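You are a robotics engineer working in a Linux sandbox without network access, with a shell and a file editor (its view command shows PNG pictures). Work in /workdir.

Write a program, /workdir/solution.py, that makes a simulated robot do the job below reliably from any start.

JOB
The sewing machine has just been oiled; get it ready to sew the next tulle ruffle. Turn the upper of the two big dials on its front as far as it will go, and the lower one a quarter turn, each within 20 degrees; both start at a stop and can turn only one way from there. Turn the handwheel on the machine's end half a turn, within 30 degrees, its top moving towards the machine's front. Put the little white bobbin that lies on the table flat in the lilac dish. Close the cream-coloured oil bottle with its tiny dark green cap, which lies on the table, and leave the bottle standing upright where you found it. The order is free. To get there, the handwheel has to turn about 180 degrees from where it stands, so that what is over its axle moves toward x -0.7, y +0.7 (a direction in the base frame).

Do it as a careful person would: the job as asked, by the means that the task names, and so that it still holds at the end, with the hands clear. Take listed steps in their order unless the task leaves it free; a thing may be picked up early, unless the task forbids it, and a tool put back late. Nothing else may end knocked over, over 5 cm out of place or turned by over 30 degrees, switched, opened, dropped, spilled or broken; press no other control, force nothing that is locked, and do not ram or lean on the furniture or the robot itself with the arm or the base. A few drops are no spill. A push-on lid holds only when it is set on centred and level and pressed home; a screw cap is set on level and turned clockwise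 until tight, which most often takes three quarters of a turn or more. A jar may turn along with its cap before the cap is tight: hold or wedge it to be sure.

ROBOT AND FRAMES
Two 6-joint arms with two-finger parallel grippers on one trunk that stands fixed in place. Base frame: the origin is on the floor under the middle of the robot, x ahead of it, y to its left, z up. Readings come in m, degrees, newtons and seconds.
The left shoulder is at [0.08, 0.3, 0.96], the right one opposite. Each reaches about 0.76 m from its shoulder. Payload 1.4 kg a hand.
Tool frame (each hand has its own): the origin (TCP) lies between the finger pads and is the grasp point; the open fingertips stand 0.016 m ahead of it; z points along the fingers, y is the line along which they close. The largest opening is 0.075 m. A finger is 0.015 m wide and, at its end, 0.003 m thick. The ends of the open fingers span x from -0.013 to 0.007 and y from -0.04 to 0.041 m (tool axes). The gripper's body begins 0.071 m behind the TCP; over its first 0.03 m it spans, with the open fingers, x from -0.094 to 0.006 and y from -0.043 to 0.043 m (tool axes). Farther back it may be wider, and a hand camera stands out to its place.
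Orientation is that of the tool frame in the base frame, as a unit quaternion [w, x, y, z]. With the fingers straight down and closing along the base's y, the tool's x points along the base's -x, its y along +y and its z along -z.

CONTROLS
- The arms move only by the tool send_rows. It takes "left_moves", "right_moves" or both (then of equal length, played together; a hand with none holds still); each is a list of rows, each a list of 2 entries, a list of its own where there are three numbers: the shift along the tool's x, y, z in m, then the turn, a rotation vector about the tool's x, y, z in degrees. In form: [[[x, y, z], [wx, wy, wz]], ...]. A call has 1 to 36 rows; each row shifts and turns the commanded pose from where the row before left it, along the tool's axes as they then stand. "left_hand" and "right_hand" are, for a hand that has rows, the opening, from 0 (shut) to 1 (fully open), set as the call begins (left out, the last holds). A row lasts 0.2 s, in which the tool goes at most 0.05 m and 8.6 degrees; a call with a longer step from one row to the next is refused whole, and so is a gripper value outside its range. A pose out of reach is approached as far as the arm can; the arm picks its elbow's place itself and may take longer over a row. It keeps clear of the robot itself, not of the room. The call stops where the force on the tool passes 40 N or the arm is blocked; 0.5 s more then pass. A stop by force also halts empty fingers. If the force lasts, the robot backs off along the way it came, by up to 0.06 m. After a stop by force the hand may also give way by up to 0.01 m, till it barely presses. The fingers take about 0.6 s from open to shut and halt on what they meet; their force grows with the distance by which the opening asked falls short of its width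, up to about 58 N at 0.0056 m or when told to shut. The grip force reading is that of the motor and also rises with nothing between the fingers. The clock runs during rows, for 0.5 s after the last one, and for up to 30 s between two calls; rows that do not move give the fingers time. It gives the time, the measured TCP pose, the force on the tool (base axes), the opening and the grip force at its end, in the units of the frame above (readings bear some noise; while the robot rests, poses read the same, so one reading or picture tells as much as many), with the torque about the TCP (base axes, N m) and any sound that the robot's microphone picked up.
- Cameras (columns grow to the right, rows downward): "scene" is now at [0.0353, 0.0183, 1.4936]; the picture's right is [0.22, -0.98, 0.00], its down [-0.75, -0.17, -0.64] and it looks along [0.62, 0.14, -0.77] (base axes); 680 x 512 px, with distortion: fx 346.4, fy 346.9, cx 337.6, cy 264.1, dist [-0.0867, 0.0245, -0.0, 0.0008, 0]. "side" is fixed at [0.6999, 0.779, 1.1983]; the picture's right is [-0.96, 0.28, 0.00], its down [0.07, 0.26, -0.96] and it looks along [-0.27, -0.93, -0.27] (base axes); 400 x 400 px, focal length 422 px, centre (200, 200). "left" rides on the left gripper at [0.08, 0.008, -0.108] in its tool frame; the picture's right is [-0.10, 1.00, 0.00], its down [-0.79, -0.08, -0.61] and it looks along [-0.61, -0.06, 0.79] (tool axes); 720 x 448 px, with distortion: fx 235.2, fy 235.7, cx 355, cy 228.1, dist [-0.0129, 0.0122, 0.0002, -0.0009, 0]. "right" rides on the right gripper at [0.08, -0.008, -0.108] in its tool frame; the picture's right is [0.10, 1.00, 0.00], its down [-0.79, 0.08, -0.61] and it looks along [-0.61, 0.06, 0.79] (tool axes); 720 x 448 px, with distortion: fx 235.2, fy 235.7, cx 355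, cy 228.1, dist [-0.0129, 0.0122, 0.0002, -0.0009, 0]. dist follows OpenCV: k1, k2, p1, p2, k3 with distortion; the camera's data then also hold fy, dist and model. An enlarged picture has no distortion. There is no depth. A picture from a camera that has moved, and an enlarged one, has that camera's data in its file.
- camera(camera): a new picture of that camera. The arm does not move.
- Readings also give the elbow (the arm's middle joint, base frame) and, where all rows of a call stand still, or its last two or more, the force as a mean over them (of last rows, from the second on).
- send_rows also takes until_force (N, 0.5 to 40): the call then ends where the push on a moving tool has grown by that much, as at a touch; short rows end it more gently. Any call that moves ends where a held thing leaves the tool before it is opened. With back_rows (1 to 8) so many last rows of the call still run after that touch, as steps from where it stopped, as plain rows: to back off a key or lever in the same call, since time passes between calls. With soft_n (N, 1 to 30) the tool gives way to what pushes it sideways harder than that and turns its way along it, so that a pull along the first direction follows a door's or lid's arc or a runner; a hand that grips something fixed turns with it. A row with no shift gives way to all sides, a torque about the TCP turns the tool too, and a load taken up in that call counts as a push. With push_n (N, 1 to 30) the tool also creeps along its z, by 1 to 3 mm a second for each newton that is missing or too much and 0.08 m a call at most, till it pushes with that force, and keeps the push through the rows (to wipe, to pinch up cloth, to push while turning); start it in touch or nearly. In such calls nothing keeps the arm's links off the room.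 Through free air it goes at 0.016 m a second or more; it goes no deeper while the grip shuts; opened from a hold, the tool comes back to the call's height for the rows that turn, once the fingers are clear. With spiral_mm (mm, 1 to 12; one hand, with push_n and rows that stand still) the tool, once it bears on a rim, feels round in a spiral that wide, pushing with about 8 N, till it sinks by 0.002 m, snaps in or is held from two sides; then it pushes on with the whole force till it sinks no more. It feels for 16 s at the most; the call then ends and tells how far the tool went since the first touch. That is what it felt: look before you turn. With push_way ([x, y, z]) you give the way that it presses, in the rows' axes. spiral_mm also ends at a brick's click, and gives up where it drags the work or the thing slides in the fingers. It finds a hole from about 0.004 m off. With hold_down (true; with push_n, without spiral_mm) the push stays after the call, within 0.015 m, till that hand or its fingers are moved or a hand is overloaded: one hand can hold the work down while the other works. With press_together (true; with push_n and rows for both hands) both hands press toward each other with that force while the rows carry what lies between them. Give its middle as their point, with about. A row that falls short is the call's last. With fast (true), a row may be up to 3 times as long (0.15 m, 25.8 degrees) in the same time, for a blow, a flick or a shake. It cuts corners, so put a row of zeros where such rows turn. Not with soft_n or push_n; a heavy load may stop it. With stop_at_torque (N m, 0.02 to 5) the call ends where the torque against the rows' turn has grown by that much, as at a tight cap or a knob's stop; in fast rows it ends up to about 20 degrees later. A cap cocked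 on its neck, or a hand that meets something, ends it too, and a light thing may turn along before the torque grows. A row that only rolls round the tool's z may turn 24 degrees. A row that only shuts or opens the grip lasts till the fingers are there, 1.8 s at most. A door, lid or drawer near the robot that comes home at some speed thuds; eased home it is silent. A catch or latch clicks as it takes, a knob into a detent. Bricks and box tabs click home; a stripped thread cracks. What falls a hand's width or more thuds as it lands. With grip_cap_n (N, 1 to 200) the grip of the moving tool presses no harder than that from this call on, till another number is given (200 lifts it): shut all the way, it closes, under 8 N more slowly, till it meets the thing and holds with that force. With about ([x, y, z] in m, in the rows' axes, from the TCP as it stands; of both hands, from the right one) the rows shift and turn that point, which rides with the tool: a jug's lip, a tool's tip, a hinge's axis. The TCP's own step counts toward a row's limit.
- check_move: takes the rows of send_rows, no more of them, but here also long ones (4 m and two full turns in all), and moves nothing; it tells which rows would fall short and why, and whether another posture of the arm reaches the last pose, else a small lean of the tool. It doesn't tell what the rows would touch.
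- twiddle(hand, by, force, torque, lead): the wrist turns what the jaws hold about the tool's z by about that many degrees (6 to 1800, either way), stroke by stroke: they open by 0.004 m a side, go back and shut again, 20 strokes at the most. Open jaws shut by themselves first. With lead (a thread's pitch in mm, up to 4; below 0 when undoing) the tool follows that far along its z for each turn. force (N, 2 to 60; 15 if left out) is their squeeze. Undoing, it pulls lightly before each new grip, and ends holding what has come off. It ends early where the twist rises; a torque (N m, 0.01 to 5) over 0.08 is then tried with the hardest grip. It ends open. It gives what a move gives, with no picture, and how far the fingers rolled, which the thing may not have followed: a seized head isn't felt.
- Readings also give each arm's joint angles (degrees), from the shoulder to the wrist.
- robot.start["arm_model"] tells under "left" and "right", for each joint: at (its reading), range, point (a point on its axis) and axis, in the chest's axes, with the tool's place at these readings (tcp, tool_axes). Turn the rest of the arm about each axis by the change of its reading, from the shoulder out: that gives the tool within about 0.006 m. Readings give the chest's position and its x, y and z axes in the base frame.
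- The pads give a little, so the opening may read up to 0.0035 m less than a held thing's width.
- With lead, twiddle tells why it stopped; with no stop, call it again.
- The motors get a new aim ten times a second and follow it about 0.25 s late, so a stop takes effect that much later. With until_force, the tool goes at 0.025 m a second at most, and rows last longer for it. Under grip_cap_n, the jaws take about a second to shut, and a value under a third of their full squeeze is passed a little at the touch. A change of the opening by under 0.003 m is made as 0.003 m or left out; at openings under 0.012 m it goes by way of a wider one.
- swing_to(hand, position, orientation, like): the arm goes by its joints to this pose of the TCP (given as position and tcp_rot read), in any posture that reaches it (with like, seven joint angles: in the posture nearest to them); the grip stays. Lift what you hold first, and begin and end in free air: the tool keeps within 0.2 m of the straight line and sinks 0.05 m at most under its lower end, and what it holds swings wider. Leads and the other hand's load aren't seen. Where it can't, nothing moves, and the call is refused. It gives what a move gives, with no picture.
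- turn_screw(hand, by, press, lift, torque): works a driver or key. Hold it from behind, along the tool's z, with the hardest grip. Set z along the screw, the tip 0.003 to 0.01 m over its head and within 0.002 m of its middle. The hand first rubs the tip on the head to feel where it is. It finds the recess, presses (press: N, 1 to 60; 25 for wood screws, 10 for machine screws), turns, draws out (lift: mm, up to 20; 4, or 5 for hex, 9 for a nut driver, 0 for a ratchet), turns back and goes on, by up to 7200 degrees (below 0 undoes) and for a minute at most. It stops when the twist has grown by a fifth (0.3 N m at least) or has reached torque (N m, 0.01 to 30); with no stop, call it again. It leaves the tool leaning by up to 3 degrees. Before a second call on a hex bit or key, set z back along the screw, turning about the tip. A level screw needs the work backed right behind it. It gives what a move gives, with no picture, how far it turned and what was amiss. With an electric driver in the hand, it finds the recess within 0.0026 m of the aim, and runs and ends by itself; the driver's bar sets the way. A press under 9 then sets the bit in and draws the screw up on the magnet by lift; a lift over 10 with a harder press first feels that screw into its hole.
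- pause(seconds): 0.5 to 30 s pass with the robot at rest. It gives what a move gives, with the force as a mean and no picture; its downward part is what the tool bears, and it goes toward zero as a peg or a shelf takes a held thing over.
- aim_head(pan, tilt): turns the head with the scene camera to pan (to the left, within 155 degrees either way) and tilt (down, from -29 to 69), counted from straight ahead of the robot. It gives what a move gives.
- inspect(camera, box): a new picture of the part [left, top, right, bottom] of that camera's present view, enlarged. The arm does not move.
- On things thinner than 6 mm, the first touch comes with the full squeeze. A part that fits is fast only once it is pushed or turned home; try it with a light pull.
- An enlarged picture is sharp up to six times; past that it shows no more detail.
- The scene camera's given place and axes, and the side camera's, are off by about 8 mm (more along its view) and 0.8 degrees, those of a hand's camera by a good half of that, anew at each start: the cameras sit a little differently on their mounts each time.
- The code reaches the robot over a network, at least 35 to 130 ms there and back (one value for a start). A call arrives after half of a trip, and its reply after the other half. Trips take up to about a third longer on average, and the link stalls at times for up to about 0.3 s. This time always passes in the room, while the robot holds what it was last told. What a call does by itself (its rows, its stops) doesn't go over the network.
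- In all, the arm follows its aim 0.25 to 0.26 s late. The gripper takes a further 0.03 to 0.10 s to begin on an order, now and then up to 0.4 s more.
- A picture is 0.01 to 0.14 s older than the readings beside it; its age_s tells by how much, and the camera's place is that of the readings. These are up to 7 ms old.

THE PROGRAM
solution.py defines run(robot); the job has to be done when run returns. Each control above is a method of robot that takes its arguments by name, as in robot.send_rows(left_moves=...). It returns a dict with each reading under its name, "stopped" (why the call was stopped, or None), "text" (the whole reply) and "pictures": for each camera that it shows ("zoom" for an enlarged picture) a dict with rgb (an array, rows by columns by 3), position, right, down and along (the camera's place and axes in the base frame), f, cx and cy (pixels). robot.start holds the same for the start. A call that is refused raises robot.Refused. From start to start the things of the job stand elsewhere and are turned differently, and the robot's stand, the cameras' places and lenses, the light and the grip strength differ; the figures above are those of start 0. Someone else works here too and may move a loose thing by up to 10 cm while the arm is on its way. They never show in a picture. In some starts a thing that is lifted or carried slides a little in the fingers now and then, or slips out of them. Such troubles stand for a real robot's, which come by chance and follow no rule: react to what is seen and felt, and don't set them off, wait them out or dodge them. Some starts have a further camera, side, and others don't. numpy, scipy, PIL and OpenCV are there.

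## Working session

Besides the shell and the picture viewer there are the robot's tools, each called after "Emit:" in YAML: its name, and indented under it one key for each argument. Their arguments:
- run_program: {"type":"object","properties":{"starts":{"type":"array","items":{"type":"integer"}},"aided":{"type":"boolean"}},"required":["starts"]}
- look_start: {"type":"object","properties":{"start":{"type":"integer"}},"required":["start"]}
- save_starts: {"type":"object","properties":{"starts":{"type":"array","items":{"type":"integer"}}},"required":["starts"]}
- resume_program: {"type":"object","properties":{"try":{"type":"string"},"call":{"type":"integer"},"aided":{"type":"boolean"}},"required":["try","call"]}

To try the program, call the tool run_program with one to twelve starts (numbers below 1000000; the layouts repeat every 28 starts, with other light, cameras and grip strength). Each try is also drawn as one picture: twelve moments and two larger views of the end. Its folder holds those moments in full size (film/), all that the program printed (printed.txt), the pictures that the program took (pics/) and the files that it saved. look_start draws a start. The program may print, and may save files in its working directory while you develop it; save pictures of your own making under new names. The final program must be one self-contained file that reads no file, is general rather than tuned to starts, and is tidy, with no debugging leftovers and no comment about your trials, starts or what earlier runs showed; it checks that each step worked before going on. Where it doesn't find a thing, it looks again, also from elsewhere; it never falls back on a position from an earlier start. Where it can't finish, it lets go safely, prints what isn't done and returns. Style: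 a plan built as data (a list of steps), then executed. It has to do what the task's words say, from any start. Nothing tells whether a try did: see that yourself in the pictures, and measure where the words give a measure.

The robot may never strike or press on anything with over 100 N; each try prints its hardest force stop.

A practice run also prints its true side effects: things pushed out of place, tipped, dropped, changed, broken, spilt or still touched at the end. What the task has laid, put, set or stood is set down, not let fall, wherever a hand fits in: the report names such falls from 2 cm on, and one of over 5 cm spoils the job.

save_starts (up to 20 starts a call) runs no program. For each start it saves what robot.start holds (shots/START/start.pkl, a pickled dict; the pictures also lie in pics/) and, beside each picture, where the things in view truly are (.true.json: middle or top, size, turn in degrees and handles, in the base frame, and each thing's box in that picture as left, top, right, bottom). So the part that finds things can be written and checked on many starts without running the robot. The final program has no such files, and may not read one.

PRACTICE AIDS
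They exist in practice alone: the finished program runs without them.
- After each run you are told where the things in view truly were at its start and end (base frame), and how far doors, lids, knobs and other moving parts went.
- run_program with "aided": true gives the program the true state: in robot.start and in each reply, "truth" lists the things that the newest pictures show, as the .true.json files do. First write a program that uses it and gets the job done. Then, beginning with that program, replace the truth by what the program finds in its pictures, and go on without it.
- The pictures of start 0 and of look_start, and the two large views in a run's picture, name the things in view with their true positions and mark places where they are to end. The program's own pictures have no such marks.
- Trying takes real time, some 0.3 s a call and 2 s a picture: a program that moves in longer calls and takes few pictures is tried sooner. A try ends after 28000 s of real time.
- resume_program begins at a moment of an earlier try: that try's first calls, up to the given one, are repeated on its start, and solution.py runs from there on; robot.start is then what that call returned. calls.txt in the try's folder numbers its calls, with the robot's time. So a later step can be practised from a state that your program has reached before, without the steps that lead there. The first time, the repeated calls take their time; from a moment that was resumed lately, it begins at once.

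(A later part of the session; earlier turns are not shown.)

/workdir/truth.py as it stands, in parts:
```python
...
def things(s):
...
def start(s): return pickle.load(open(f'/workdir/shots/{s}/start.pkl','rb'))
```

View /tmp/m0.png

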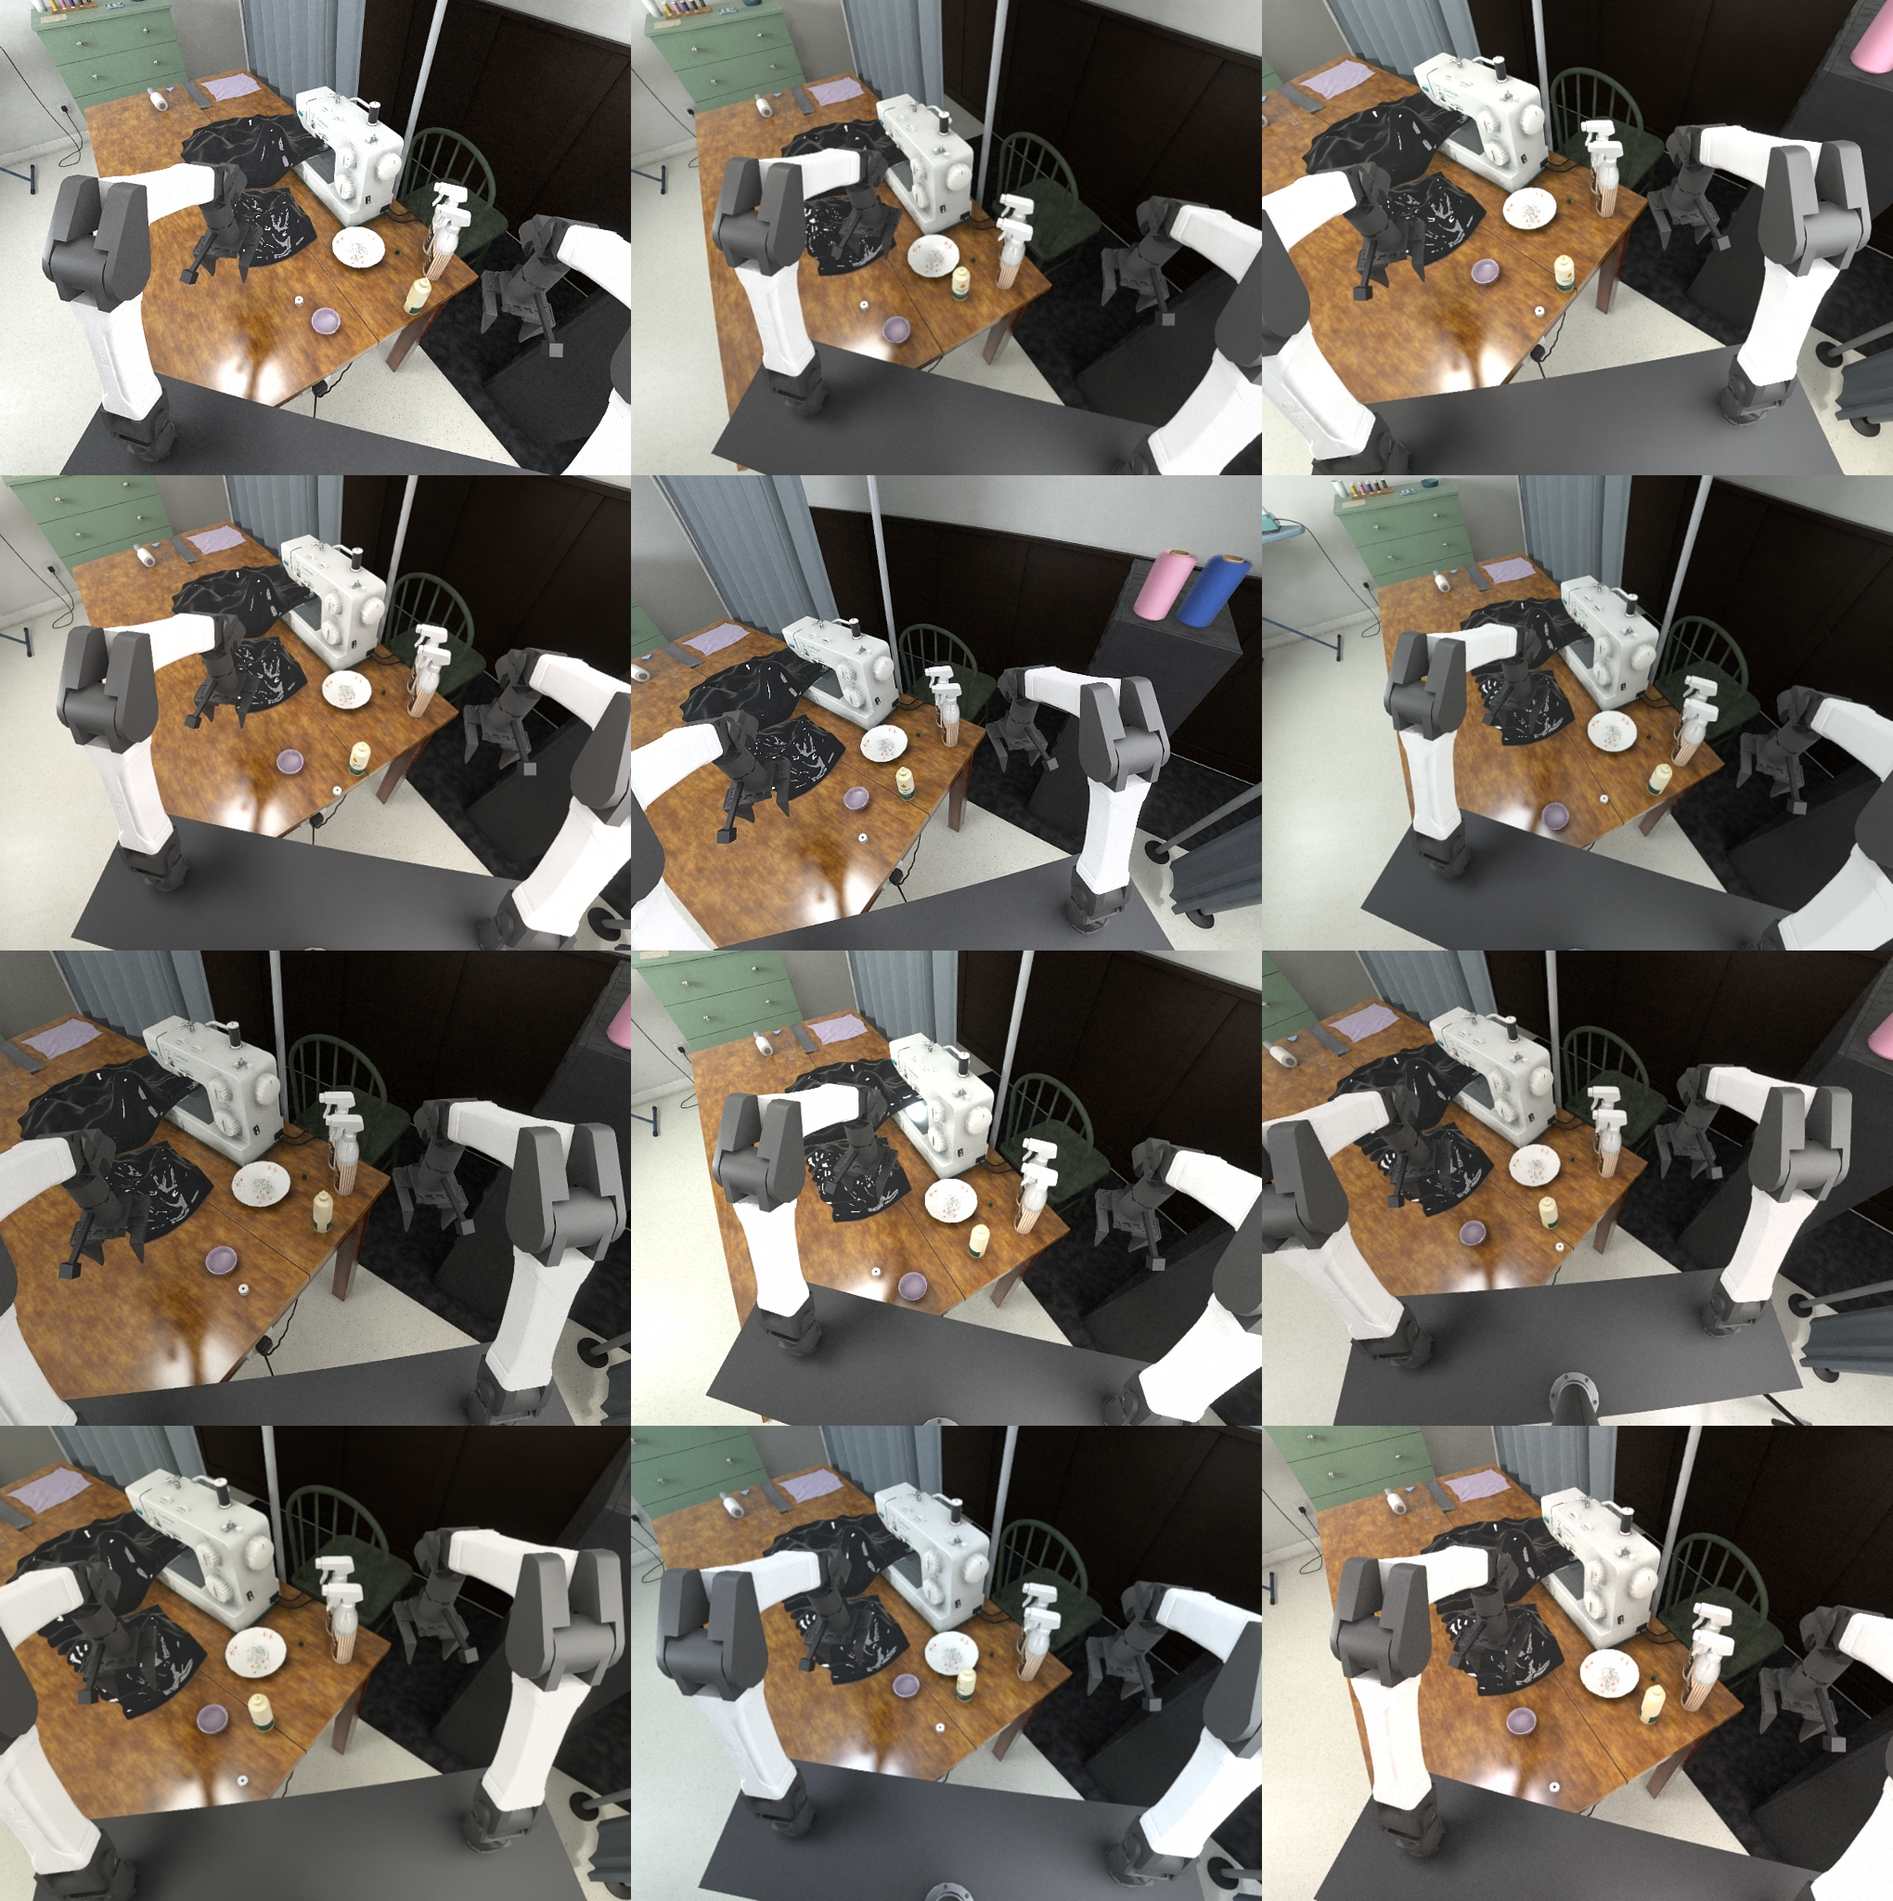

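```bash
cd /workdir; cat > solution.py <<'E'
import numpy as np
def run(robot):
    s=robot.start
    print(s.keys())
    for box in [(350,140,450,230),(425,280,485,345),(405,255,450,290),(305,310,375,370),(300,80,520,320)]:
        r=robot.inspect(camera='scene',box=list(box))
        print({k:(v if k!='pictures' else {c:{a:(b if a!='rgb' else b.shape) for a,b in p.items()} for c,p in v.items()}) for k,v in r.items()})
    for box in [(0,190,110,320),(150,205,210,280),(100,250,180,330)]:
        r=robot.inspect(camera='side',box=list(box))
    r=robot.check_move(left_moves=[[[0,0,0.3],[0,0,0]],[[-0.5,0,0],[0,0,0]]])
    print(r)
    r=robot.send_rows(left_moves=[[[0,0,-0.02],[0,0,0]]]*5)
    print({k:(v if k!='pictures' else {c:{a:(b if a!='rgb' else b.shape) for a,b in p.items()} for c,p in v.items()}) for k,v in r.items()})
    r=robot.aim_head(pan=0,tilt=50)
    print({k:(v if k!='pictures' else {c:{a:(b if a!='rgb' else b.shape) for a,b in p.items()} for c,p in v.items()}) for k,v in r.items()})
    r=robot.camera(camera='scene')
    print({k:(v if k!='pictures' else {c:{a:(b if a!='rgb' else b.shape) for a,b in p.items()} for c,p in v.items()}) for k,v in r.items()})
    print([x for x in dir(robot) if not x.startswith('_')])
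E
```

```text
(no output)
```

Emit:
run_program:
  starts: [0]
  aided: true

```text
start 0: the program ran to its end; ended at 4 s after 12 calls; force stops 0; side effects: none; picture: runs/003_start0/film.png
truly, at the start (base frame, m): stitch length dial middle [0.772, 0.103, 0.971], turned to 0.0 degrees (shut 0.0, open 180.0); stitch pattern dial middle [0.77, 0.101, 0.873], turned to 0.0 degrees (shut 0.0, open 180.0); handwheel middle [0.769, -0.012, 0.964], turned to 0.0 degrees (shut 0.0, open 360.0); wound bobbin middle [0.441, 0.151, 0.756], turned -2.0 degrees; lilac dish top [0.396, 0.071, 0.754], turned -142.0 degrees; machine oil bottle middle [0.493, -0.135, 0.818], turned 40.0 degrees; starch spray bottle middle [0.627, -0.172, 0.865], turned 173.0 degrees; lilac dish middle [0.396, 0.071, 0.761], turned -142.0 degrees; starch spray trigger middle [0.63, -0.15, 0.94], turned to -0.0 degrees (shut 0.0, open 22.0); gathered tulle ruffle middle [0.681, 0.338, 0.78], its own corners [[0.586, 0.308, 0.751], [0.715, 0.427, 0.786], [0.722, 0.435, 0.812], [0.605, 0.328, 0.816]], 44% lying open; starch spray bottle middle [0.709, -0.169, 0.865], turned 177.0 degrees; starch spray trigger middle [0.71, -0.148, 0.94], turned to -0.0 degrees (shut 0.0, open 22.0); sewing machine plug middle [0.272, 0.06, 0.668], turned -45.0 degrees; oil bottle cap middle [0.665, -0.085, 0.757], turned -135.0 degrees; flowered saucer middle [0.639, 0.029, 0.764], turned -135.0 degrees; power switch middle [0.746, 0.027, 0.861], turned to 14.0 degrees (shut -14.0, open 14.0)
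truly, at the end (base frame, m): stitch length dial middle [0.772, 0.103, 0.971], turned to 0.0 degrees (shut 0.0, open 180.0); stitch pattern dial middle [0.77, 0.101, 0.873], turned to 0.0 degrees (shut 0.0, open 180.0); handwheel middle [0.769, -0.012, 0.964], turned to 0.0 degrees (shut 0.0, open 360.0); wound bobbin middle [0.441, 0.151, 0.756], turned -2.0 degrees; lilac dish top [0.396, 0.071, 0.754], turned -142.0 degrees; machine oil bottle middle [0.493, -0.135, 0.818], turned 40.0 degrees; starch spray bottle middle [0.627, -0.172, 0.865], turned 173.0 degrees; starch spray trigger middle [0.63, -0.15, 0.94], turned to -0.0 degrees (shut 0.0, open 22.0); lilac dish middle [0.396, 0.071, 0.761], turned -142.0 degrees; starch spray bottle middle [0.709, -0.169, 0.865], turned 177.0 degrees; starch spray trigger middle [0.71, -0.148, 0.94], turned to -0.0 degrees (shut 0.0, open 22.0); gathered tulle ruffle middle [0.681, 0.338, 0.78], its own corners [[0.586, 0.308, 0.751], [0.715, 0.427, 0.786], [0.722, 0.435, 0.812], [0.605, 0.328, 0.816]], 44% lying open; oil bottle cap middle [0.665, -0.085, 0.757], turned -135.0 degrees; sewing pin middle [0.638, 0.001, 0.757], turned 176.0 degrees; sewing pin middle [0.632, 0.005, 0.757], turned -8.0 degrees; sewing pin middle [0.634, 0.015, 0.757], turned -165.0 degrees
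truly, parts that move: stitch length dial turns from 0 (shut) to 180 (open) degrees: 0 at the start, 0 to 0 on the way, 0 at the end; stitch pattern dial turns from 0 (shut) to 180 (open) degrees: 0 at the start, 0 to 0 on the way, 0 at the end; handwheel turns from 0 (shut) to 360 (open) degrees: 0 at the start, 0 to 0 on the way, 0 at the end; starch spray trigger turns from 0 (shut) to 22 (open) degrees: -0 at the start, -0 to -0 on the way, -0 at the end; starch spray trigger turns from 0 (shut) to 22 (open) degrees: -0 at the start, -0 to -0 on the way, -0 at the end; power switch turns from -14 (shut) to 14 (open) degrees: 14 at the start, 14 to 14 on the way, 14 at the end
'name': 'wound bobbin', 'centre': [0.441, 0.151, 0.756], 'size': [0.02, 0.02, 0.012], 'yaw': -2.0, 'tilt': 0, 'foot_top_z': [0.75, 0.762]}, {'name': 'lilac dish', 'top': [0.396, 0.071, 0.754], 'size': [0.044, 0.044], 'yaw': -142.0}, {'name': 'machine oil bottle', 'centre': [0.493, -0.135, 0.818], 'size': [0.043, 0.043, 0.137], 'yaw': 40.0, 'tilt': 0, 'foot_top_z': [0.75, 0.887]}, {'name': 'starch spray bottle', 'centre': [0.627, -0.172, 0.865], 'size': [0.08, 0.082, 0.231], 'yaw': 173.0, 'tilt': 0, 'foot_top_z': [0.75, 0.981]}, {'name': 'starch spray trigger', 'centre': [0.63, -0.15, 0.94], 'moves': 'turns', 'axis': [-0.99, 0.12, 0.0], 'pivot': [0.629, -0.155, 0.962], 'now': -0.0, 'shut_open': [0.0, 22.0]}, {'name': 'lilac dish', 'centre': [0.396, 0.071, 0.761], 'size': [0.069, 0.067, 0.021], 'yaw': -142.0, 'tilt': 0, 'foot_top_z': [0.75, 0.771]}, {'name': 'starch spray bottle', 'centre': [0.709, -0.169, 0.865], 'size': [0.08, 0.082, 0.231], 'yaw': 177.0, 'tilt': 0, 'foot_top_z': [0.75, 0.981]}, {'name': 'starch spray trigger', 'centre': [0.71, -0.148, 0.94], 'moves': 'turns', 'axis': [-1.0, 0.05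, 0.0], 'pivot': [0.71, -0.152, 0.962], 'now': -0.0, 'shut_open': [0.0, 22.0]}, {'name': 'gathered tulle ruffle', 'centre': [0.681, 0.338, 0.78], 'corners': [[0.857, 0.302, 0.751], [0.743, 0.562, 0.751], [0.504, 0.337, 0.751], [0.662, 0.155, 0.751]], 'top_z': 0.853, 'own_corners': [[0.586, 0.308, 0.751], [0.715, 0.427, 0.786], [0.722, 0.435, 0.812], [0.605, 0.328, 0.816]], 'lies_open': 0.44}, {'name': 'oil bottle cap', 'centre': [0.665, -0.085, 0.757], 'size': [0.014, 0.014, 0.015], 'yaw': -135.0, 'tilt': 0, 'foot_top_z': [0.75, 0.765]}, {'name': 'sewing pin', 'centre': [0.638, 0.001, 0.757], 'size': [0.032, 0.002, 0.002], 'yaw': 176.0, 'tilt': 0, 'foot_top_z': [0.756, 0.758]}, {'name': 'sewing pin', 'centre': [0.632, 0.005, 0.757], 'size': [0.032, 0.002, 0.002], 'yaw': -8.0, 'tilt': 0, 'foot_top_z': [0.756, 0.758]}, {'name': 'sewing pin', 'centre': [0.634, 0.015, 0.757], 'size': [0.032, 0.002, 0.002], 'yaw': -165.0, 'tilt': 0, 'foot_top_z': [0.756, 0.758]}], 'pictures': {'scene': {'position': array([0.0378, 0.    , 1.4943]), 'right': array([ 5.e-04, -1.e+00,  0.e+00]), 'down': array([-7.651e-01, -4.000e-04, -6.439e-01]), 'along': array([ 6.439e-01,  3.000e-04, -7.651e-01]), 'f': 346.4, 'cx': 337.6, 'cy': 264.1, 'fy': 346.9, 'dist': array([-0.0867,  0.0245, -0.    ,  0.0008,  0.    ]), 'model': 'radial', 'age_s': 0.034, 'rgb': (512, 680, 3)}}}
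['Refused', 'start']
```

```bash
cd /workdir; ls -R runs/003_start0 | head -80; cat runs/003_start0/calls.txt; python3 - <<'E'
import re
t=open('/workdir/runs/003_start0/printed.txt').read()
for l in t.split('\n'):
    l=re.sub(r"'truth': \[.*\}\], 'pictures'","'truth':..., 'pictures'",l)
    print(l[:1800]); print()
E
```

```text
runs/003_start0:
calls.txt
film
film.png
pics
printed.txt
solution.py

runs/003_start0/film:
00_0s.png
01_0s.png
02_0s.png
03_4s.png
04_4s.png
05_4s.png
06_4s.png
07_4s.png
08_4s.png
09_4s.png
10_4s.png
11_4s.png

runs/003_start0/pics:
000_left.json
000_left.png
000_right.json
000_right.png
000_scene.json
000_scene.png
000_side.json
000_side.png
001_zoom.json
001_zoom.png
002_zoom.json
002_zoom.png
003_zoom.json
003_zoom.png
004_zoom.json
004_zoom.png
005_zoom.json
005_zoom.png
006_zoom.json
006_zoom.png
007_zoom.json
007_zoom.png
008_zoom.json
008_zoom.png
012_scene.json
012_scene.png
1 0.1 s inspect
2 0.2 s inspect
3 0.3 s inspect
4 0.4 s inspect
5 0.5 s inspect
6 0.6 s inspect
7 0.7 s inspect
8 0.7 s inspect
9 0.8 s check_move
10 2.4 s send_rows
11 3.6 s aim_head
12 3.7 s camera
dict_keys(['stopped', 'text', 'time_s', 'left_position', 'left_tcp_rot', 'left_wrist_force', 'left_wrist_torque', 'left_gripper_width', 'left_grasp_force', 'left_joint angles', 'left_elbow', 'right_position', 'right_tcp_rot', 'right_wrist_force', 'right_wrist_torque', 'right_gripper_width', 'right_grasp_force', 'right_joint angles', 'right_elbow', 'chest position', 'chest axes', 'head pan, tilt', 'truth', 'pictures', 'arm_model'])

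{'stopped': None, 'text': '5.56 times; it has an f, cx and cy of its own', '5.56 times; it has an f, cx and cy of its own': '', 'truth':..., 'pictures': {'zoom': {'position': array([0.0353, 0.0183, 1.4936]), 'right': array([ 0.2198, -0.9756,  0.    ]), 'down': array([-0.7513, -0.1692, -0.6379]), 'along': array([ 0.6223,  0.1402, -0.7701]), 'f': 1926.5, 'cx': -12.8, 'cy': 702.4, 'age_s': 0.037, 'rgb': (513, 680, 3)}}}

{'stopped': None, 'text': '7.73 times; it has an f, cx and cy of its own', '7.73 times; it has an f, cx and cy of its own': '', 'truth':..., 'pictures': {'zoom': {'position': array([0.0353, 0.0183, 1.4936]), 'right': array([ 0.2198, -0.9756,  0.    ]), 'down': array([-0.7513, -0.1692, -0.6379]), 'along': array([ 0.6223,  0.1402, -0.7701]), 'f': 2677.8, 'cx': -579.9, 'cy': -123.3, 'age_s': 0.037, 'rgb': (513, 680, 3)}}}

{'stopped': None, 'text': '14.32 times; it has an f, cx and cy of its own', '14.32 times; it has an f, cx and cy of its own': '', 'truth':..., 'pictures': {'zoom': {'position': array([0.0353, 0.0183, 1.4936]), 'right': array([ 0.2198, -0.9756,  0.    ]), 'down': array([-0.7513, -0.1692, -0.6379]), 'along': array([ 0.6223,  0.1402, -0.7701]), 'f': 4960.6, 'cx': -955.3, 'cy': 135.3, 'age_s': 0.026, 'rgb': (513, 680, 3)}}}

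{'stopped': None, 'text': '8.44 times; it has an f, cx and cy of its own', '8.44 times; it has an f, cx and cy of its own': '', 'truth':..., 'pictures': {'zoom': {'position': array([0.0353, 0.0183, 1.4936]), 'right': array([ 0.2198, -0.9756,  0.    ]), 'down': array([-0.7513, -0.1692, -0.6379]), 'along': array([ 0.6223,  0.1402, -0.7701]), 'f': 2922.3, 'cx': 319.5, 'cy': -387.1, 'age_s': 0.049, 'rgb': (513, 680, 3)}}}

{'stopped': None, 'text': '2.06 times; it has an f, cx and cy of its own', '2.06 times; it has an f, cx and cy of its own': '', 'truth':..., 'pictures': {'zoom': {'position': array([0.0353, 0.0183, 1.4936]), 'right': array([ 0.2198, -0.9756,  0.    ]), 'down': array([-0.7513, -0.1692, -0.6379]), 'along': array([ 0.6223,  0.1402, -0.7701]), 'f': 713.3, 'cx': 183.6, 'cy': 395.4, 'age_s': 0.039, 'rgb': (513, 680, 3)}}}

{'stopped': None, 'text': 'left hand would fall short: row 2 (row 2: the arm is stretched; short by 0.361 m and 0.0 degrees; no clear posture reaches the last pose from here)', 'left hand would fall short': 'row 2 (row 2: the arm is stretched; short by 0.361 m and 0.0 degrees; no clear posture reaches the last pose from here)', 'truth':..., 'pictures': {}}

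{'stopped': None, 'text': "time_s: 2.4\nleft_position: [0.3952, 0.3013, 0.9813]\nleft_tcp_rot: [-0.009, -0.001, 1.0, -0.003]\nleft_wrist_force: [-3.7, 0.1, -3.1]\nleft_wrist_torque: [0.01, -0.03, -0.01]\nleft_gripper_width: 0.075\nleft_grasp_force: 0.2\nleft_joint angles: [-0.4, 25.1, 0.0, 73.7, 82.2, 89.7, -0.2]\nleft_elbow: [0.192, 0.3009, 1.1989]\nright_position: [0.398, -0.2967, 0.8842]\nright_tcp_rot: [0.002, -0.006, 1.0, 0.004]\nright_wrist_force: [0.1, 0.1, 0.5]\nright_wrist_torque: [0.01, 0.01, -0.01]\nright_gripper_width: 0.075\nright_grasp_force: 0.2\nright_joint angles: [0.4, 26.8, 0.0, 93.2, 59.8, 89.6, -0.3]\nright_elbow: [0.199, -0.2988, 1.196]\nleft joints allow a turn about the tool's z of: [120.0, -120.0]\nchest position: [-0.0, 0.0001, 0.9599]\nchest axes: [[1.0, 0.0, 0.0], [0.0, 1.0, 0.0], [0.0, 0.0, 1.0]]\nhead pan, tilt: [12.7, 50.4]", 'time_s': 2.4, 'left_position': [0.3952, 0.3013, 0.9813], 'left_tcp_rot': [-0.009, -0.001, 1.0, -0.003], 'left_wrist_force': [-3.7, 0.1, -3.1], 'left_wrist_torque': [0.01, -0.03, -0.01], 'left_gripper_width': 0.075, 'left_grasp_force': 0.2, 'left_joint angles': [-0.4, 25.1, 0.0, 73.7, 82.2, 89.7, -0.2], 'left_elbow': [0.192, 0.3009, 1.1989], 'right_position': [0.398, -0.2967, 0.8842], 'right_tcp_rot': [0.002, -0.006, 1.0, 0.004], 'right_wrist_force': [0.1, 0.1, 0.5], 'right_wrist_torque': [0.01, 0.01, -0.01], 'right_gripper_width': 0.075, 'right_grasp_force': 0.2, 'right_joint angles': [0.4, 26.8, 0.0, 93.2, 59.8, 89.6, -0.3], 'right_elbow': [0.199, -0.2988, 1.196], "left joints allow a turn about the tool's z of": [120.0, -120.0], 'chest position': [-0.0, 0.0001, 0.9599], 'chest axes': [[1.0, 0.0, 0.0], [0.0, 1.0, 0.0], [0.0, 0.0, 1.0]], 'head pan, tilt': [12.7, 50.4], 'truth':..., 'pictures': {}}

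{'stopped': None, 'text': 'time_s: 3.6\nleft_position: [0.3953, 0.3014, 0.9815]\nleft_tcp_rot: [-0.008, -0.001, 1.0, -0.003]\nleft_wrist_force: [-0.2, 0.9, -2.5]\nleft_wrist_torque: [-0.02, -0.07, 0.03]\nleft_gripper_width: 0.075\nleft_grasp_force: 0.0\nleft_joint angles: [-0.4, 25.1, 0.0, 73.7, 82.1, 89.7, -0.2]\nleft_elbow: [0.192, 0.3009, 1.1989]\nright_position: [0.398, -0.2967, 0.8842]\nright_tcp_rot: [0.002, -0.006, 1.0, 0.004]\nright_wrist_force: [-0.2, 0.6, -0.5]\nright_wrist_torque: [0.04, 0.01, -0.01]\nright_gripper_width: 0.075\nright_grasp_force: 0.1\nright_joint angles: [0.4, 26.8, 0.0, 93.2, 59.8, 89.6, -0.3]\nright_elbow: [0.199, -0.2988, 1.196]\nchest position: [-0.0, 0.0001, 0.9599]\nchest axes: [[1.0, 0.0, 0.0], [0.0, 1.0, 0.0], [0.0, 0.0, 1.0]]\nhead pan, tilt: [0.0, 49.9]', 'time_s': 3.6, 'left_position': [0.3953, 0.3014, 0.9815], 'left_tcp_rot': [-0.008, -0.001, 1.0, -0.003], 'left_wrist_force': [-0.2, 0.9, -2.5], 'left_wrist_torque': [-0.02, -0.07, 0.03], 'left_gripper_width': 0.075, 'left_grasp_force': 0.0, 'left_joint angles': [-0.4, 25.1, 0.0, 73.7, 82.1, 89.7, -0.2], 'left_elbow': [0.192, 0.3009, 1.1989], 'right_position': [0.398, -0.2967, 0.8842], 'right_tcp_rot': [0.002, -0.006, 1.0, 0.004], 'right_wrist_force': [-0.2, 0.6, -0.5], 'right_wrist_torque': [0.04, 0.01, -0.01], 'right_gripper_width': 0.075, 'right_grasp_force': 0.1, 'right_joint angles': [0.4, 26.8, 0.0, 93.2, 59.8, 89.6, -0.3], 'right_elbow': [0.199, -0.2988, 1.196], 'chest position': [-0.0, 0.0001, 0.9599], 'chest axes': [[1.0, 0.0, 0.0], [0.0, 1.0, 0.0], [0.0, 0.0, 1.0]], 'head pan, tilt': [0.0, 49.9], 'truth':..., 'pictures': {}}

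{'stopped': None, 'text': 'taken', 'taken': '', 'truth':..., 'pictures': {'scene': {'position': array([0.0378, 0.    , 1.4943]), 'right': array([ 5.e-04, -1.e+00,  0.e+00]), 'down': array([-7.651e-01, -4.000e-04, -6.439e-01]), 'along': array([ 6.439e-01,  3.000e-04, -7.651e-01]), 'f': 346.4, 'cx': 337.6, 'cy': 264.1, 'fy': 346.9, 'dist': array([-0.0867,  0.0245, -0.    ,  0.0008,  0.    ]), 'model': 'radial', 'age_s': 0.034, 'rgb': (512, 680, 3)}}}

['Refused', 'start']
```

```bash
cd /workdir; cat > mont.py <<'E'
import sys
from PIL import Image, ImageDraw
def mont(files,out,cols=3,scale=1.0,label=True):
    ims=[Image.open(f).convert('RGB') if isinstance(f,str) else Image.fromarray(f) for f in files]
    ims=[i.resize((int(i.width*scale),int(i.height*scale)),Image.LANCZOS) for i in ims]
    w=max(i.width for i in ims);h=max(i.height for i in ims)
    W=Image.new('RGB',(w*cols,h*((len(ims)+cols-1)//cols)))
    for k,i in enumerate(ims):
        W.paste(i,((k%cols)*w,(k//cols)*h))
        if label and isinstance(files[k],str): ImageDraw.Draw(W).text(((k%cols)*w+3,(k//cols)*h+3),'/'.join(files[k].split('/')[-3:]),fill=(255,255,0))
    W.save(out)
if __name__=='__main__':
    mont(sys.argv[4:],sys.argv[1],int(sys.argv[2]),float(sys.argv[3]))
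E
python3 mont.py /tmp/m.png 3 0.9 runs/003_start0/pics/00[1-8]_zoom.png runs/003_start0/film/11*
```

```text
(no output)
```

View /tmp/m.png

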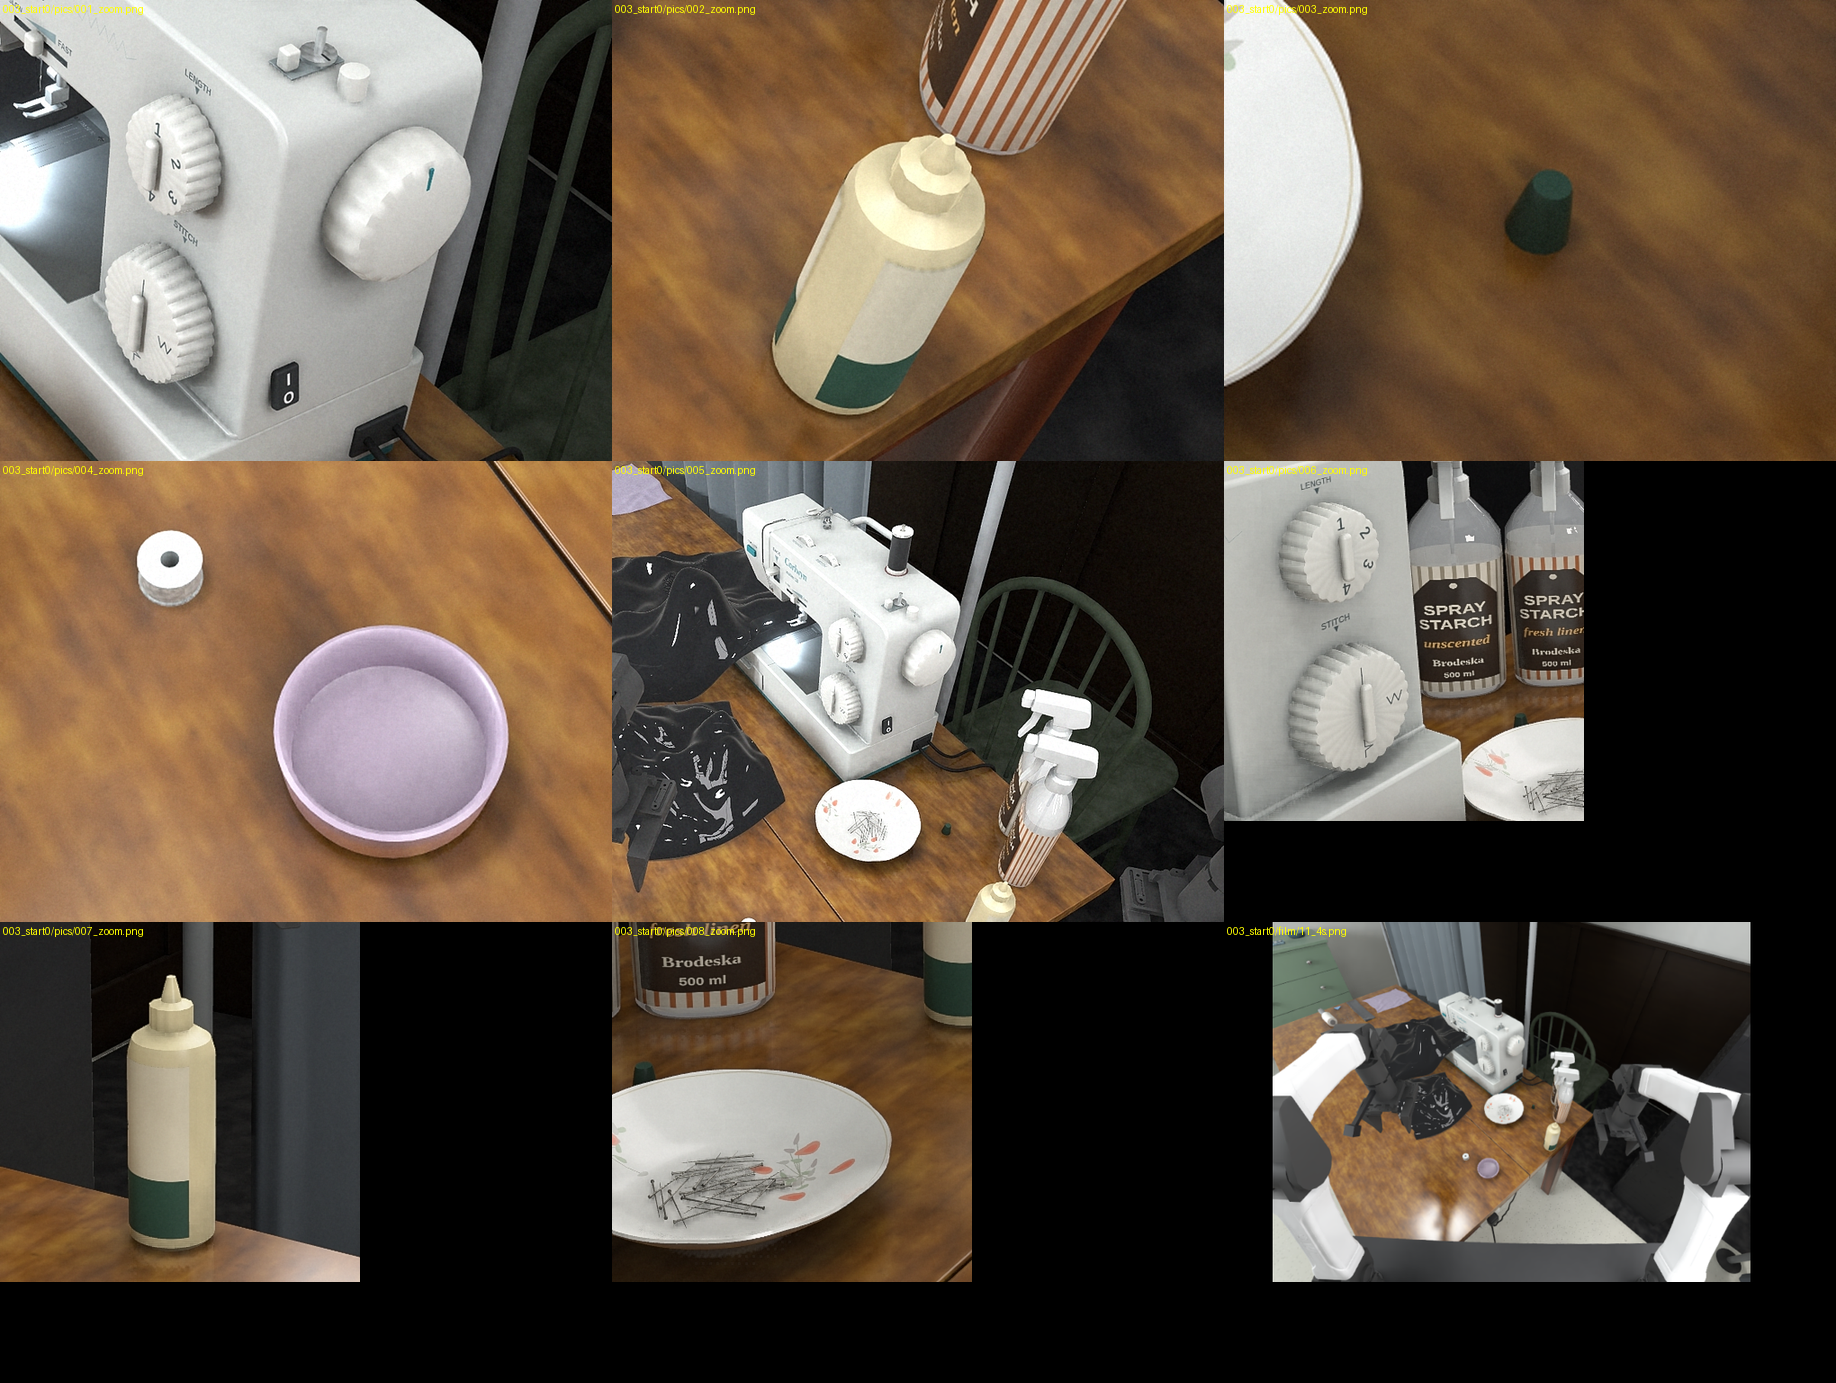

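```bash
cd /workdir; cat > kin.py <<'E'
import numpy as np
from scipy.spatial.transform import Rotation as Rot
def rot(axis,deg):
    a=np.asarray(axis,float); a=a/np.linalg.norm(a); t=np.radians(deg)
    K=np.array([[0,-a[2],a[1]],[a[2],0,-a[0]],[-a[1],a[0],0]])
    return np.eye(3)+np.sin(t)*K+(1-np.cos(t))*K@K
class Arm:
    def __init__(s,start,side):
        m=start['arm_model'][side]; idx=[0,1,3,4,5,6]; s.idx=idx
        c=np.array(start['chest position'])
        s.at=np.array(m['at'])[idx]; s.lim=np.array(m['range'])[idx]
        s.pt=np.array(m['point'])[idx]+c; s.ax=np.array(m['axis'])[idx]; s.ax/=np.linalg.norm(s.ax,axis=1)[:,None]
        s.tcp=np.array(m['tcp'])+c; s.R0=Rot.from_matrix(np.array(m['tool_axes']).T).as_matrix()
    def fk(s,q):
        R=np.eye(3);t=np.zeros(3);P=[];A=[]
        for i in range(6):
            P.append(R@s.pt[i]+t);A.append(R@s.ax[i])
            Ri=rot(s.ax[i],q[i]-s.at[i]); t=t+R@(s.pt[i]-Ri@s.pt[i]); R=R@Ri
        return R@s.tcp+t,R@s.R0,np.array(P),np.array(A)
    def ik(s,p,R,q0=None,margin=2,it=60):
        q=np.array(s.at if q0 is None else q0,float)
        for k in range(it):
            p1,R1,P,A=s.fk(q)
            e=np.r_[p-p1,0.2*Rot.from_matrix(R@R1.T).as_rotvec()]
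            if np.linalg.norm(e)<2e-4: break
            J=np.r_[np.cross(A,p1-P).T,0.2*A.T]
            dq=np.linalg.solve(J.T@J+1e-4*np.eye(6),J.T@e)
            dq*=min(1,0.4/np.abs(dq).max())
            q=np.clip(q+np.degrees(dq),s.lim[:,0]+margin,s.lim[:,1]-margin)
        return q,np.linalg.norm(e)
def frame(z,x):
    z=np.asarray(z,float);z=z/np.linalg.norm(z);x=np.asarray(x,float);x=x-z*(x@z);x/=np.linalg.norm(x)
    return np.c_[x,np.cross(z,x),z]
E
cat > t1.py <<'E'
from kin import *; from truth import *
np.set_printoptions(precision=3,suppress=True,linewidth=200)
st=start(0); L=Arm(st,'left'); Rr=Arm(st,'right')
print(L.fk(L.at)[2])
print(L.fk([-0.4,25.1,73.7,82.2,89.7,-0.2])[:2])
for s in [0,1,5,7,26]:
    d=things(s); print('start',s)
    for nm,arm in [('stitch length dial',L),('stitch pattern dial',L),('handwheel',Rr)]:
        c=np.array(d[nm]['centre']);a=np.array(d[nm]['axis']);a/=np.linalg.norm(a)
        for back in (0.01,0.08):
            out=[]
            for roll in range(-180,181,30):
                R=rot(a,roll)@frame(-a,[0,0,1])
                q,e=arm.ik(c+a*back,R,[0,40,90,-30,90,0])
                if e>1e-3: q,e=arm.ik(c+a*back,R,[0,40,90,-30,90,np.sign(roll)*100])
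                if e>1e-3: q,e=arm.ik(c+a*back,R,[0,40,90,-30,90,-np.sign(roll)*100])
                out.append('%d:%s'%(roll,'ok' if e<1e-3 else '%.0f'%(e*1000)))
                if roll==0: q0=q
            print(' ',nm,back,' '.join(out),q0.round())
E
python3 t1.py
```

```text
[[0.06  0.3   0.919]
 [0.08  0.3   0.96 ]
 [0.198 0.301 1.196]
 [0.441 0.302 1.127]
 [0.48  0.302 1.053]
 [0.441 0.302 1.018]]
(array([0.395, 0.302, 0.981]), array([[-1.   , -0.004, -0.017],
       [-0.004,  1.   , -0.005],
       [ 0.017, -0.005, -1.   ]]))
start 0
  stitch length dial 0.01 -180:ok -150:ok -120:7 -90:12 -60:16 -30:121 0:228 30:121 60:14 90:ok 120:ok 150:ok 180:ok [  6.  88.  29. -27.  51. 116.]
  stitch length dial 0.08 -180:ok -150:ok -120:ok -90:ok -60:14 -30:121 0:228 30:121 60:14 90:ok 120:ok 150:ok 180:ok [  1.  70.  68. -48.  46. 116.]
  stitch pattern dial 0.01 -180:ok -150:ok -120:9 -90:16 -60:22 -30:121 0:225 30:121 60:14 90:ok 120:ok 150:ok 180:ok [  6. 104.  17. -30.  52. 116.]
  stitch pattern dial 0.08 -180:ok -150:ok -120:ok -90:ok -60:14 -30:121 0:228 30:121 60:14 90:ok 120:ok 150:ok 180:ok [  1.  87.  58. -54.  46. 116.]
  handwheel 0.01 -180:ok -150:ok -120:ok -90:ok -60:442 -30:334 0:227 30:336 60:442 90:553 120:18 150:9 180:ok [ 14.  96.  13. -19.  60. 116.]
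  handwheel 0.08 -180:ok -150:ok -120:ok -90:ok -60:443 -30:336 0:228 30:336 60:443 90:ok 120:ok 150:ok 180:ok [ 10.  73.  64. -47.  55. 116.]
start 1
  stitch length dial 0.01 -180:ok -150:ok -120:ok -90:ok -60:14 -30:121 0:228 30:121 60:14 90:ok 120:ok 150:ok 180:ok [-10.  56. 100. -66.  35. 116.]
  stitch length dial 0.08 -180:ok -150:ok -120:ok -90:ok -60:14 -30:120 0:227 30:121 60:14 90:ok 120:ok 150:ok 180:ok [-18.  51. 111. -72.  27. 116.]
  stitch pattern dial 0.01 -180:ok -150:ok -120:ok -90:ok -60:14 -30:121 0:228 30:121 60:14 90:ok 120:ok 150:ok 180:ok [-10.  74.  93. -76.  35. 116.]
  stitch pattern dial 0.08 -180:ok -150:ok -120:ok -90:ok -60:14 -30:120 0:227 30:148 60:35 90:13 120:ok 150:ok 180:ok [-18.  70. 104. -84.  27. 116.]
  handwheel 0.01 -180:ok -150:ok -120:ok -90:ok -60:443 -30:336 0:229 30:336 60:443 90:ok 120:ok 150:ok 180:ok [ 33.  69.  72. -51.  78. 116.]
  handwheel 0.08 -180:ok -150:ok -120:ok -90:ok -60:443 -30:336 0:229 30:336 60:443 90:ok 120:ok 150:ok 180:ok [ 31.  58.  98. -66.  76. 116.]
start 5
  stitch length dial 0.01 -180:ok -150:ok -120:ok -90:ok -60:14 -30:121 0:228 30:121 60:14 90:ok 120:ok 150:ok 180:ok [  3.  60.  91. -61.  48. 116.]
  stitch length dial 0.08 -180:ok -150:ok -120:ok -90:ok -60:14 -30:121 0:228 30:121 60:14 90:ok 120:ok 150:ok 180:ok [ -3.  53. 107. -70.  42. 116.]
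  stitch pattern dial 0.01 -180:ok -150:ok -120:ok -90:ok -60:14 -30:121 0:228 30:121 60:14 90:ok 120:ok 150:ok 180:ok [  3.  77.  83. -70.  48. 116.]
  stitch pattern dial 0.08 -180:ok -150:ok -120:ok -90:ok -60:14 -30:121 0:228 30:122 60:14 90:ok 120:ok 150:ok 180:ok [ -3.  72.  99. -81.  42. 116.]
  handwheel 0.01 -180:ok -150:ok -120:ok -90:ok -60:443 -30:336 0:229 30:336 60:443 90:ok 120:ok 150:ok 180:ok [ 21.  66.  79. -55.  66. 116.]
  handwheel 0.08 -180:ok -150:ok -120:ok -90:ok -60:443 -30:336 0:229 30:336 60:443 90:ok 120:ok 150:ok 180:ok [ 17.  57. 101. -68.  62. 116.]
start 7
  stitch length dial 0.01 -180:ok -150:ok -120:ok -90:ok -60:14 -30:121 0:228 30:121 60:14 90:ok 120:ok 150:ok 180:ok [ -1.  55. 103. -67.  43. 116.]
  stitch length dial 0.08 -180:ok -150:ok -120:ok -90:ok -60:14 -30:121 0:228 30:121 60:14 90:ok 120:ok 150:ok 180:ok [ -8.  50. 116. -75.  36. 116.]
  stitch pattern dial 0.01 -180:ok -150:ok -120:ok -90:ok -60:14 -30:121 0:228 30:121 60:14 90:ok 120:ok 150:ok 180:ok [ -1.  73.  95. -78.  44. 116.]
  stitch pattern dial 0.08 -180:ok -150:ok -120:ok -90:ok -60:14 -30:121 0:225 30:162 60:47 90:24 120:ok 150:ok 180:ok [ -8.  70. 108. -86.  36. 116.]
  handwheel 0.01 -180:ok -150:ok -120:ok -90:ok -60:443 -30:336 0:229 30:336 60:443 90:ok 120:ok 150:ok 180:ok [ 26.  63.  86. -59.  71. 116.]
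  handwheel 0.08 -180:ok -150:ok -120:ok -90:ok -60:443 -30:336 0:229 30:336 60:443 90:ok 120:ok 150:ok 180:ok [ 23.  54. 108. -72.  68. 116.]
start 26
  stitch length dial 0.01 -180:ok -150:ok -120:ok -90:ok -60:14 -30:121 0:228 30:121 60:14 90:ok 120:ok 150:ok 180:ok [  3.  51. 113. -74.  48. 116.]
  stitch length dial 0.08 -180:ok -150:ok -120:ok -90:ok -60:14 -30:121 0:228 30:121 60:14 90:ok 120:ok 150:ok 180:ok [ -4.  46. 127. -82.  41. 116.]
  stitch pattern dial 0.01 -180:ok -150:ok -120:ok -90:ok -60:14 -30:121 0:228 30:137 60:25 90:2 120:ok 150:ok 180:ok [  3.  70. 105. -85.  48. 116.]
  stitch pattern dial 0.08 -180:ok -150:ok -120:ok -90:ok -60:13 -30:111 0:212 30:226 60:94 90:65 120:37 150:9 180:ok [ -5.  69. 118. -86.  36. 116.]
  handwheel 0.01 -180:ok -150:ok -120:ok -90:ok -60:443 -30:336 0:229 30:336 60:443 90:ok 120:ok 150:ok 180:ok [ 24.  56. 102. -68.  69. 116.]
  handwheel 0.08 -180:ok -150:ok -120:ok -90:ok -60:446 -30:336 0:229 30:336 60:614 90:ok 120:ok 150:ok 180:ok [ 20.  49. 121. -80.  65. 116.]
```

```bash
cd /workdir; cat > vis.py <<'E'
import json,numpy as np,cv2
def load(f):
    c=json.load(open(f[:-4]+'.json')); c={k:(np.array(v) if isinstance(v,list) else v) for k,v in c.items()}
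    c['rgb']=cv2.imread(f)[:,:,::-1].copy(); return c
def proj(c,P):
    P=np.asarray(P,float); d=P-c['position']
    z=d@c['along'];x=d@c['right']/z;y=d@c['down']/z
    if 'dist' in c:
        k1,k2,p1,p2,k3=c['dist'];r2=x*x+y*y;g=1+k1*r2+k2*r2**2+k3*r2**3
        x,y=x*g+2*p1*x*y+p2*(r2+2*x*x),y*g+p1*(r2+2*y*y)+2*p2*x*y
    return np.stack([c['cx']+c['f']*x,c['cy']+c.get('fy',c['f'])*y],-1)
def ray(c,uv):
    uv=np.asarray(uv,float);x=(uv[...,0]-c['cx'])/c['f'];y=(uv[...,1]-c['cy'])/c.get('fy',c['f'])
    if 'dist' in c:
        k1,k2,p1,p2,k3=c['dist'];x0,y0=x,y
        for _ in range(8):
            r2=x*x+y*y;g=1+k1*r2+k2*r2**2+k3*r2**3
            x,y=(x0-2*p1*x*y-p2*(r2+2*x*x))/g,(y0-p1*(r2+2*y*y)-2*p2*x*y)/g
    d=x[...,None]*c['right']+y[...,None]*c['down']+c['along']
    return d/np.linalg.norm(d,axis=-1,keepdims=True)
def onplane(c,uv,p0,n):
    d=ray(c,uv);n=np.asarray(n,float);t=((np.asarray(p0)-c['position'])@n)/(d@n)
    return c['position']+d*t[...,None]
def circle(c0,a,r,n=72):
    a=np.asarray(a,float);a=a/np.linalg.norm(a);u=np.cross(a,[0,0,1.]) if abs(a[2])<.9 else np.cross(a,[1.,0,0]);u/=np.linalg.norm(u);v=np.cross(a,u)
    t=np.linspace(0,2*np.pi,n,endpoint=False)[:,None]
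    return np.asarray(c0)+r*(np.cos(t)*u+np.sin(t)*v)
def grid(img,step=50,scale=1):
    im=cv2.resize(img,None,fx=scale,fy=scale,interpolation=cv2.INTER_CUBIC)
    for x in range(0,img.shape[1],step):
        cv2.line(im,(int(x*scale),0),(int(x*scale),8),(255,0,0),1);cv2.putText(im,str(x),(int(x*scale),20),0,.4,(255,0,0))
        for y in range(0,img.shape[0],step): cv2.circle(im,(int(x*scale),int(y*scale)),1,(255,0,0),-1)
    for y in range(0,img.shape[0],step): cv2.putText(im,str(y),(0,int(y*scale)),0,.4,(255,0,0))
    return im
def save(f,im): cv2.imwrite(f,np.ascontiguousarray(im[:,:,::-1]))
E
python3 -c "
from vis import *
c=load('runs/003_start0/pics/001_zoom.png')
im=cv2.resize(c['rgb'],None,fx=2,fy=2,interpolation=cv2.INTER_CUBIC)
nf=np.array([-1,1,0])/2**.5; ne=np.array([-1,-1,0])/2**.5
off=np.array([0,0])
print(proj(c,[[0.772,0.103,0.971],[0.746,0.027,0.861],[0.77,0.101,0.873]]))
off=np.array([317,428])-proj(c,[0.746,0.027,0.861])
print(off)
for p,a,r,hs in [([0.78,0.095,0.971],nf,.027,[0,.016]),([0.778,0.093,0.873],nf,.033,[0,.016]),([0.779,-0.001,0.964],ne,.036,[0,.022])]:
    for h in hs:
        for u in proj(c,circle(np.array(p)+a*h,a,r))+off: cv2.circle(im,(int(u[0]*2),int(u[1]*2)),1,(255,0,0),-1)
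save('/tmp/o.png',im)
"
```

```text
[[162.22582303 184.89940169]
 [292.99643452 429.39053694]
 [151.63121581 356.27674454]]
[24.00356548 -1.39053694]
```

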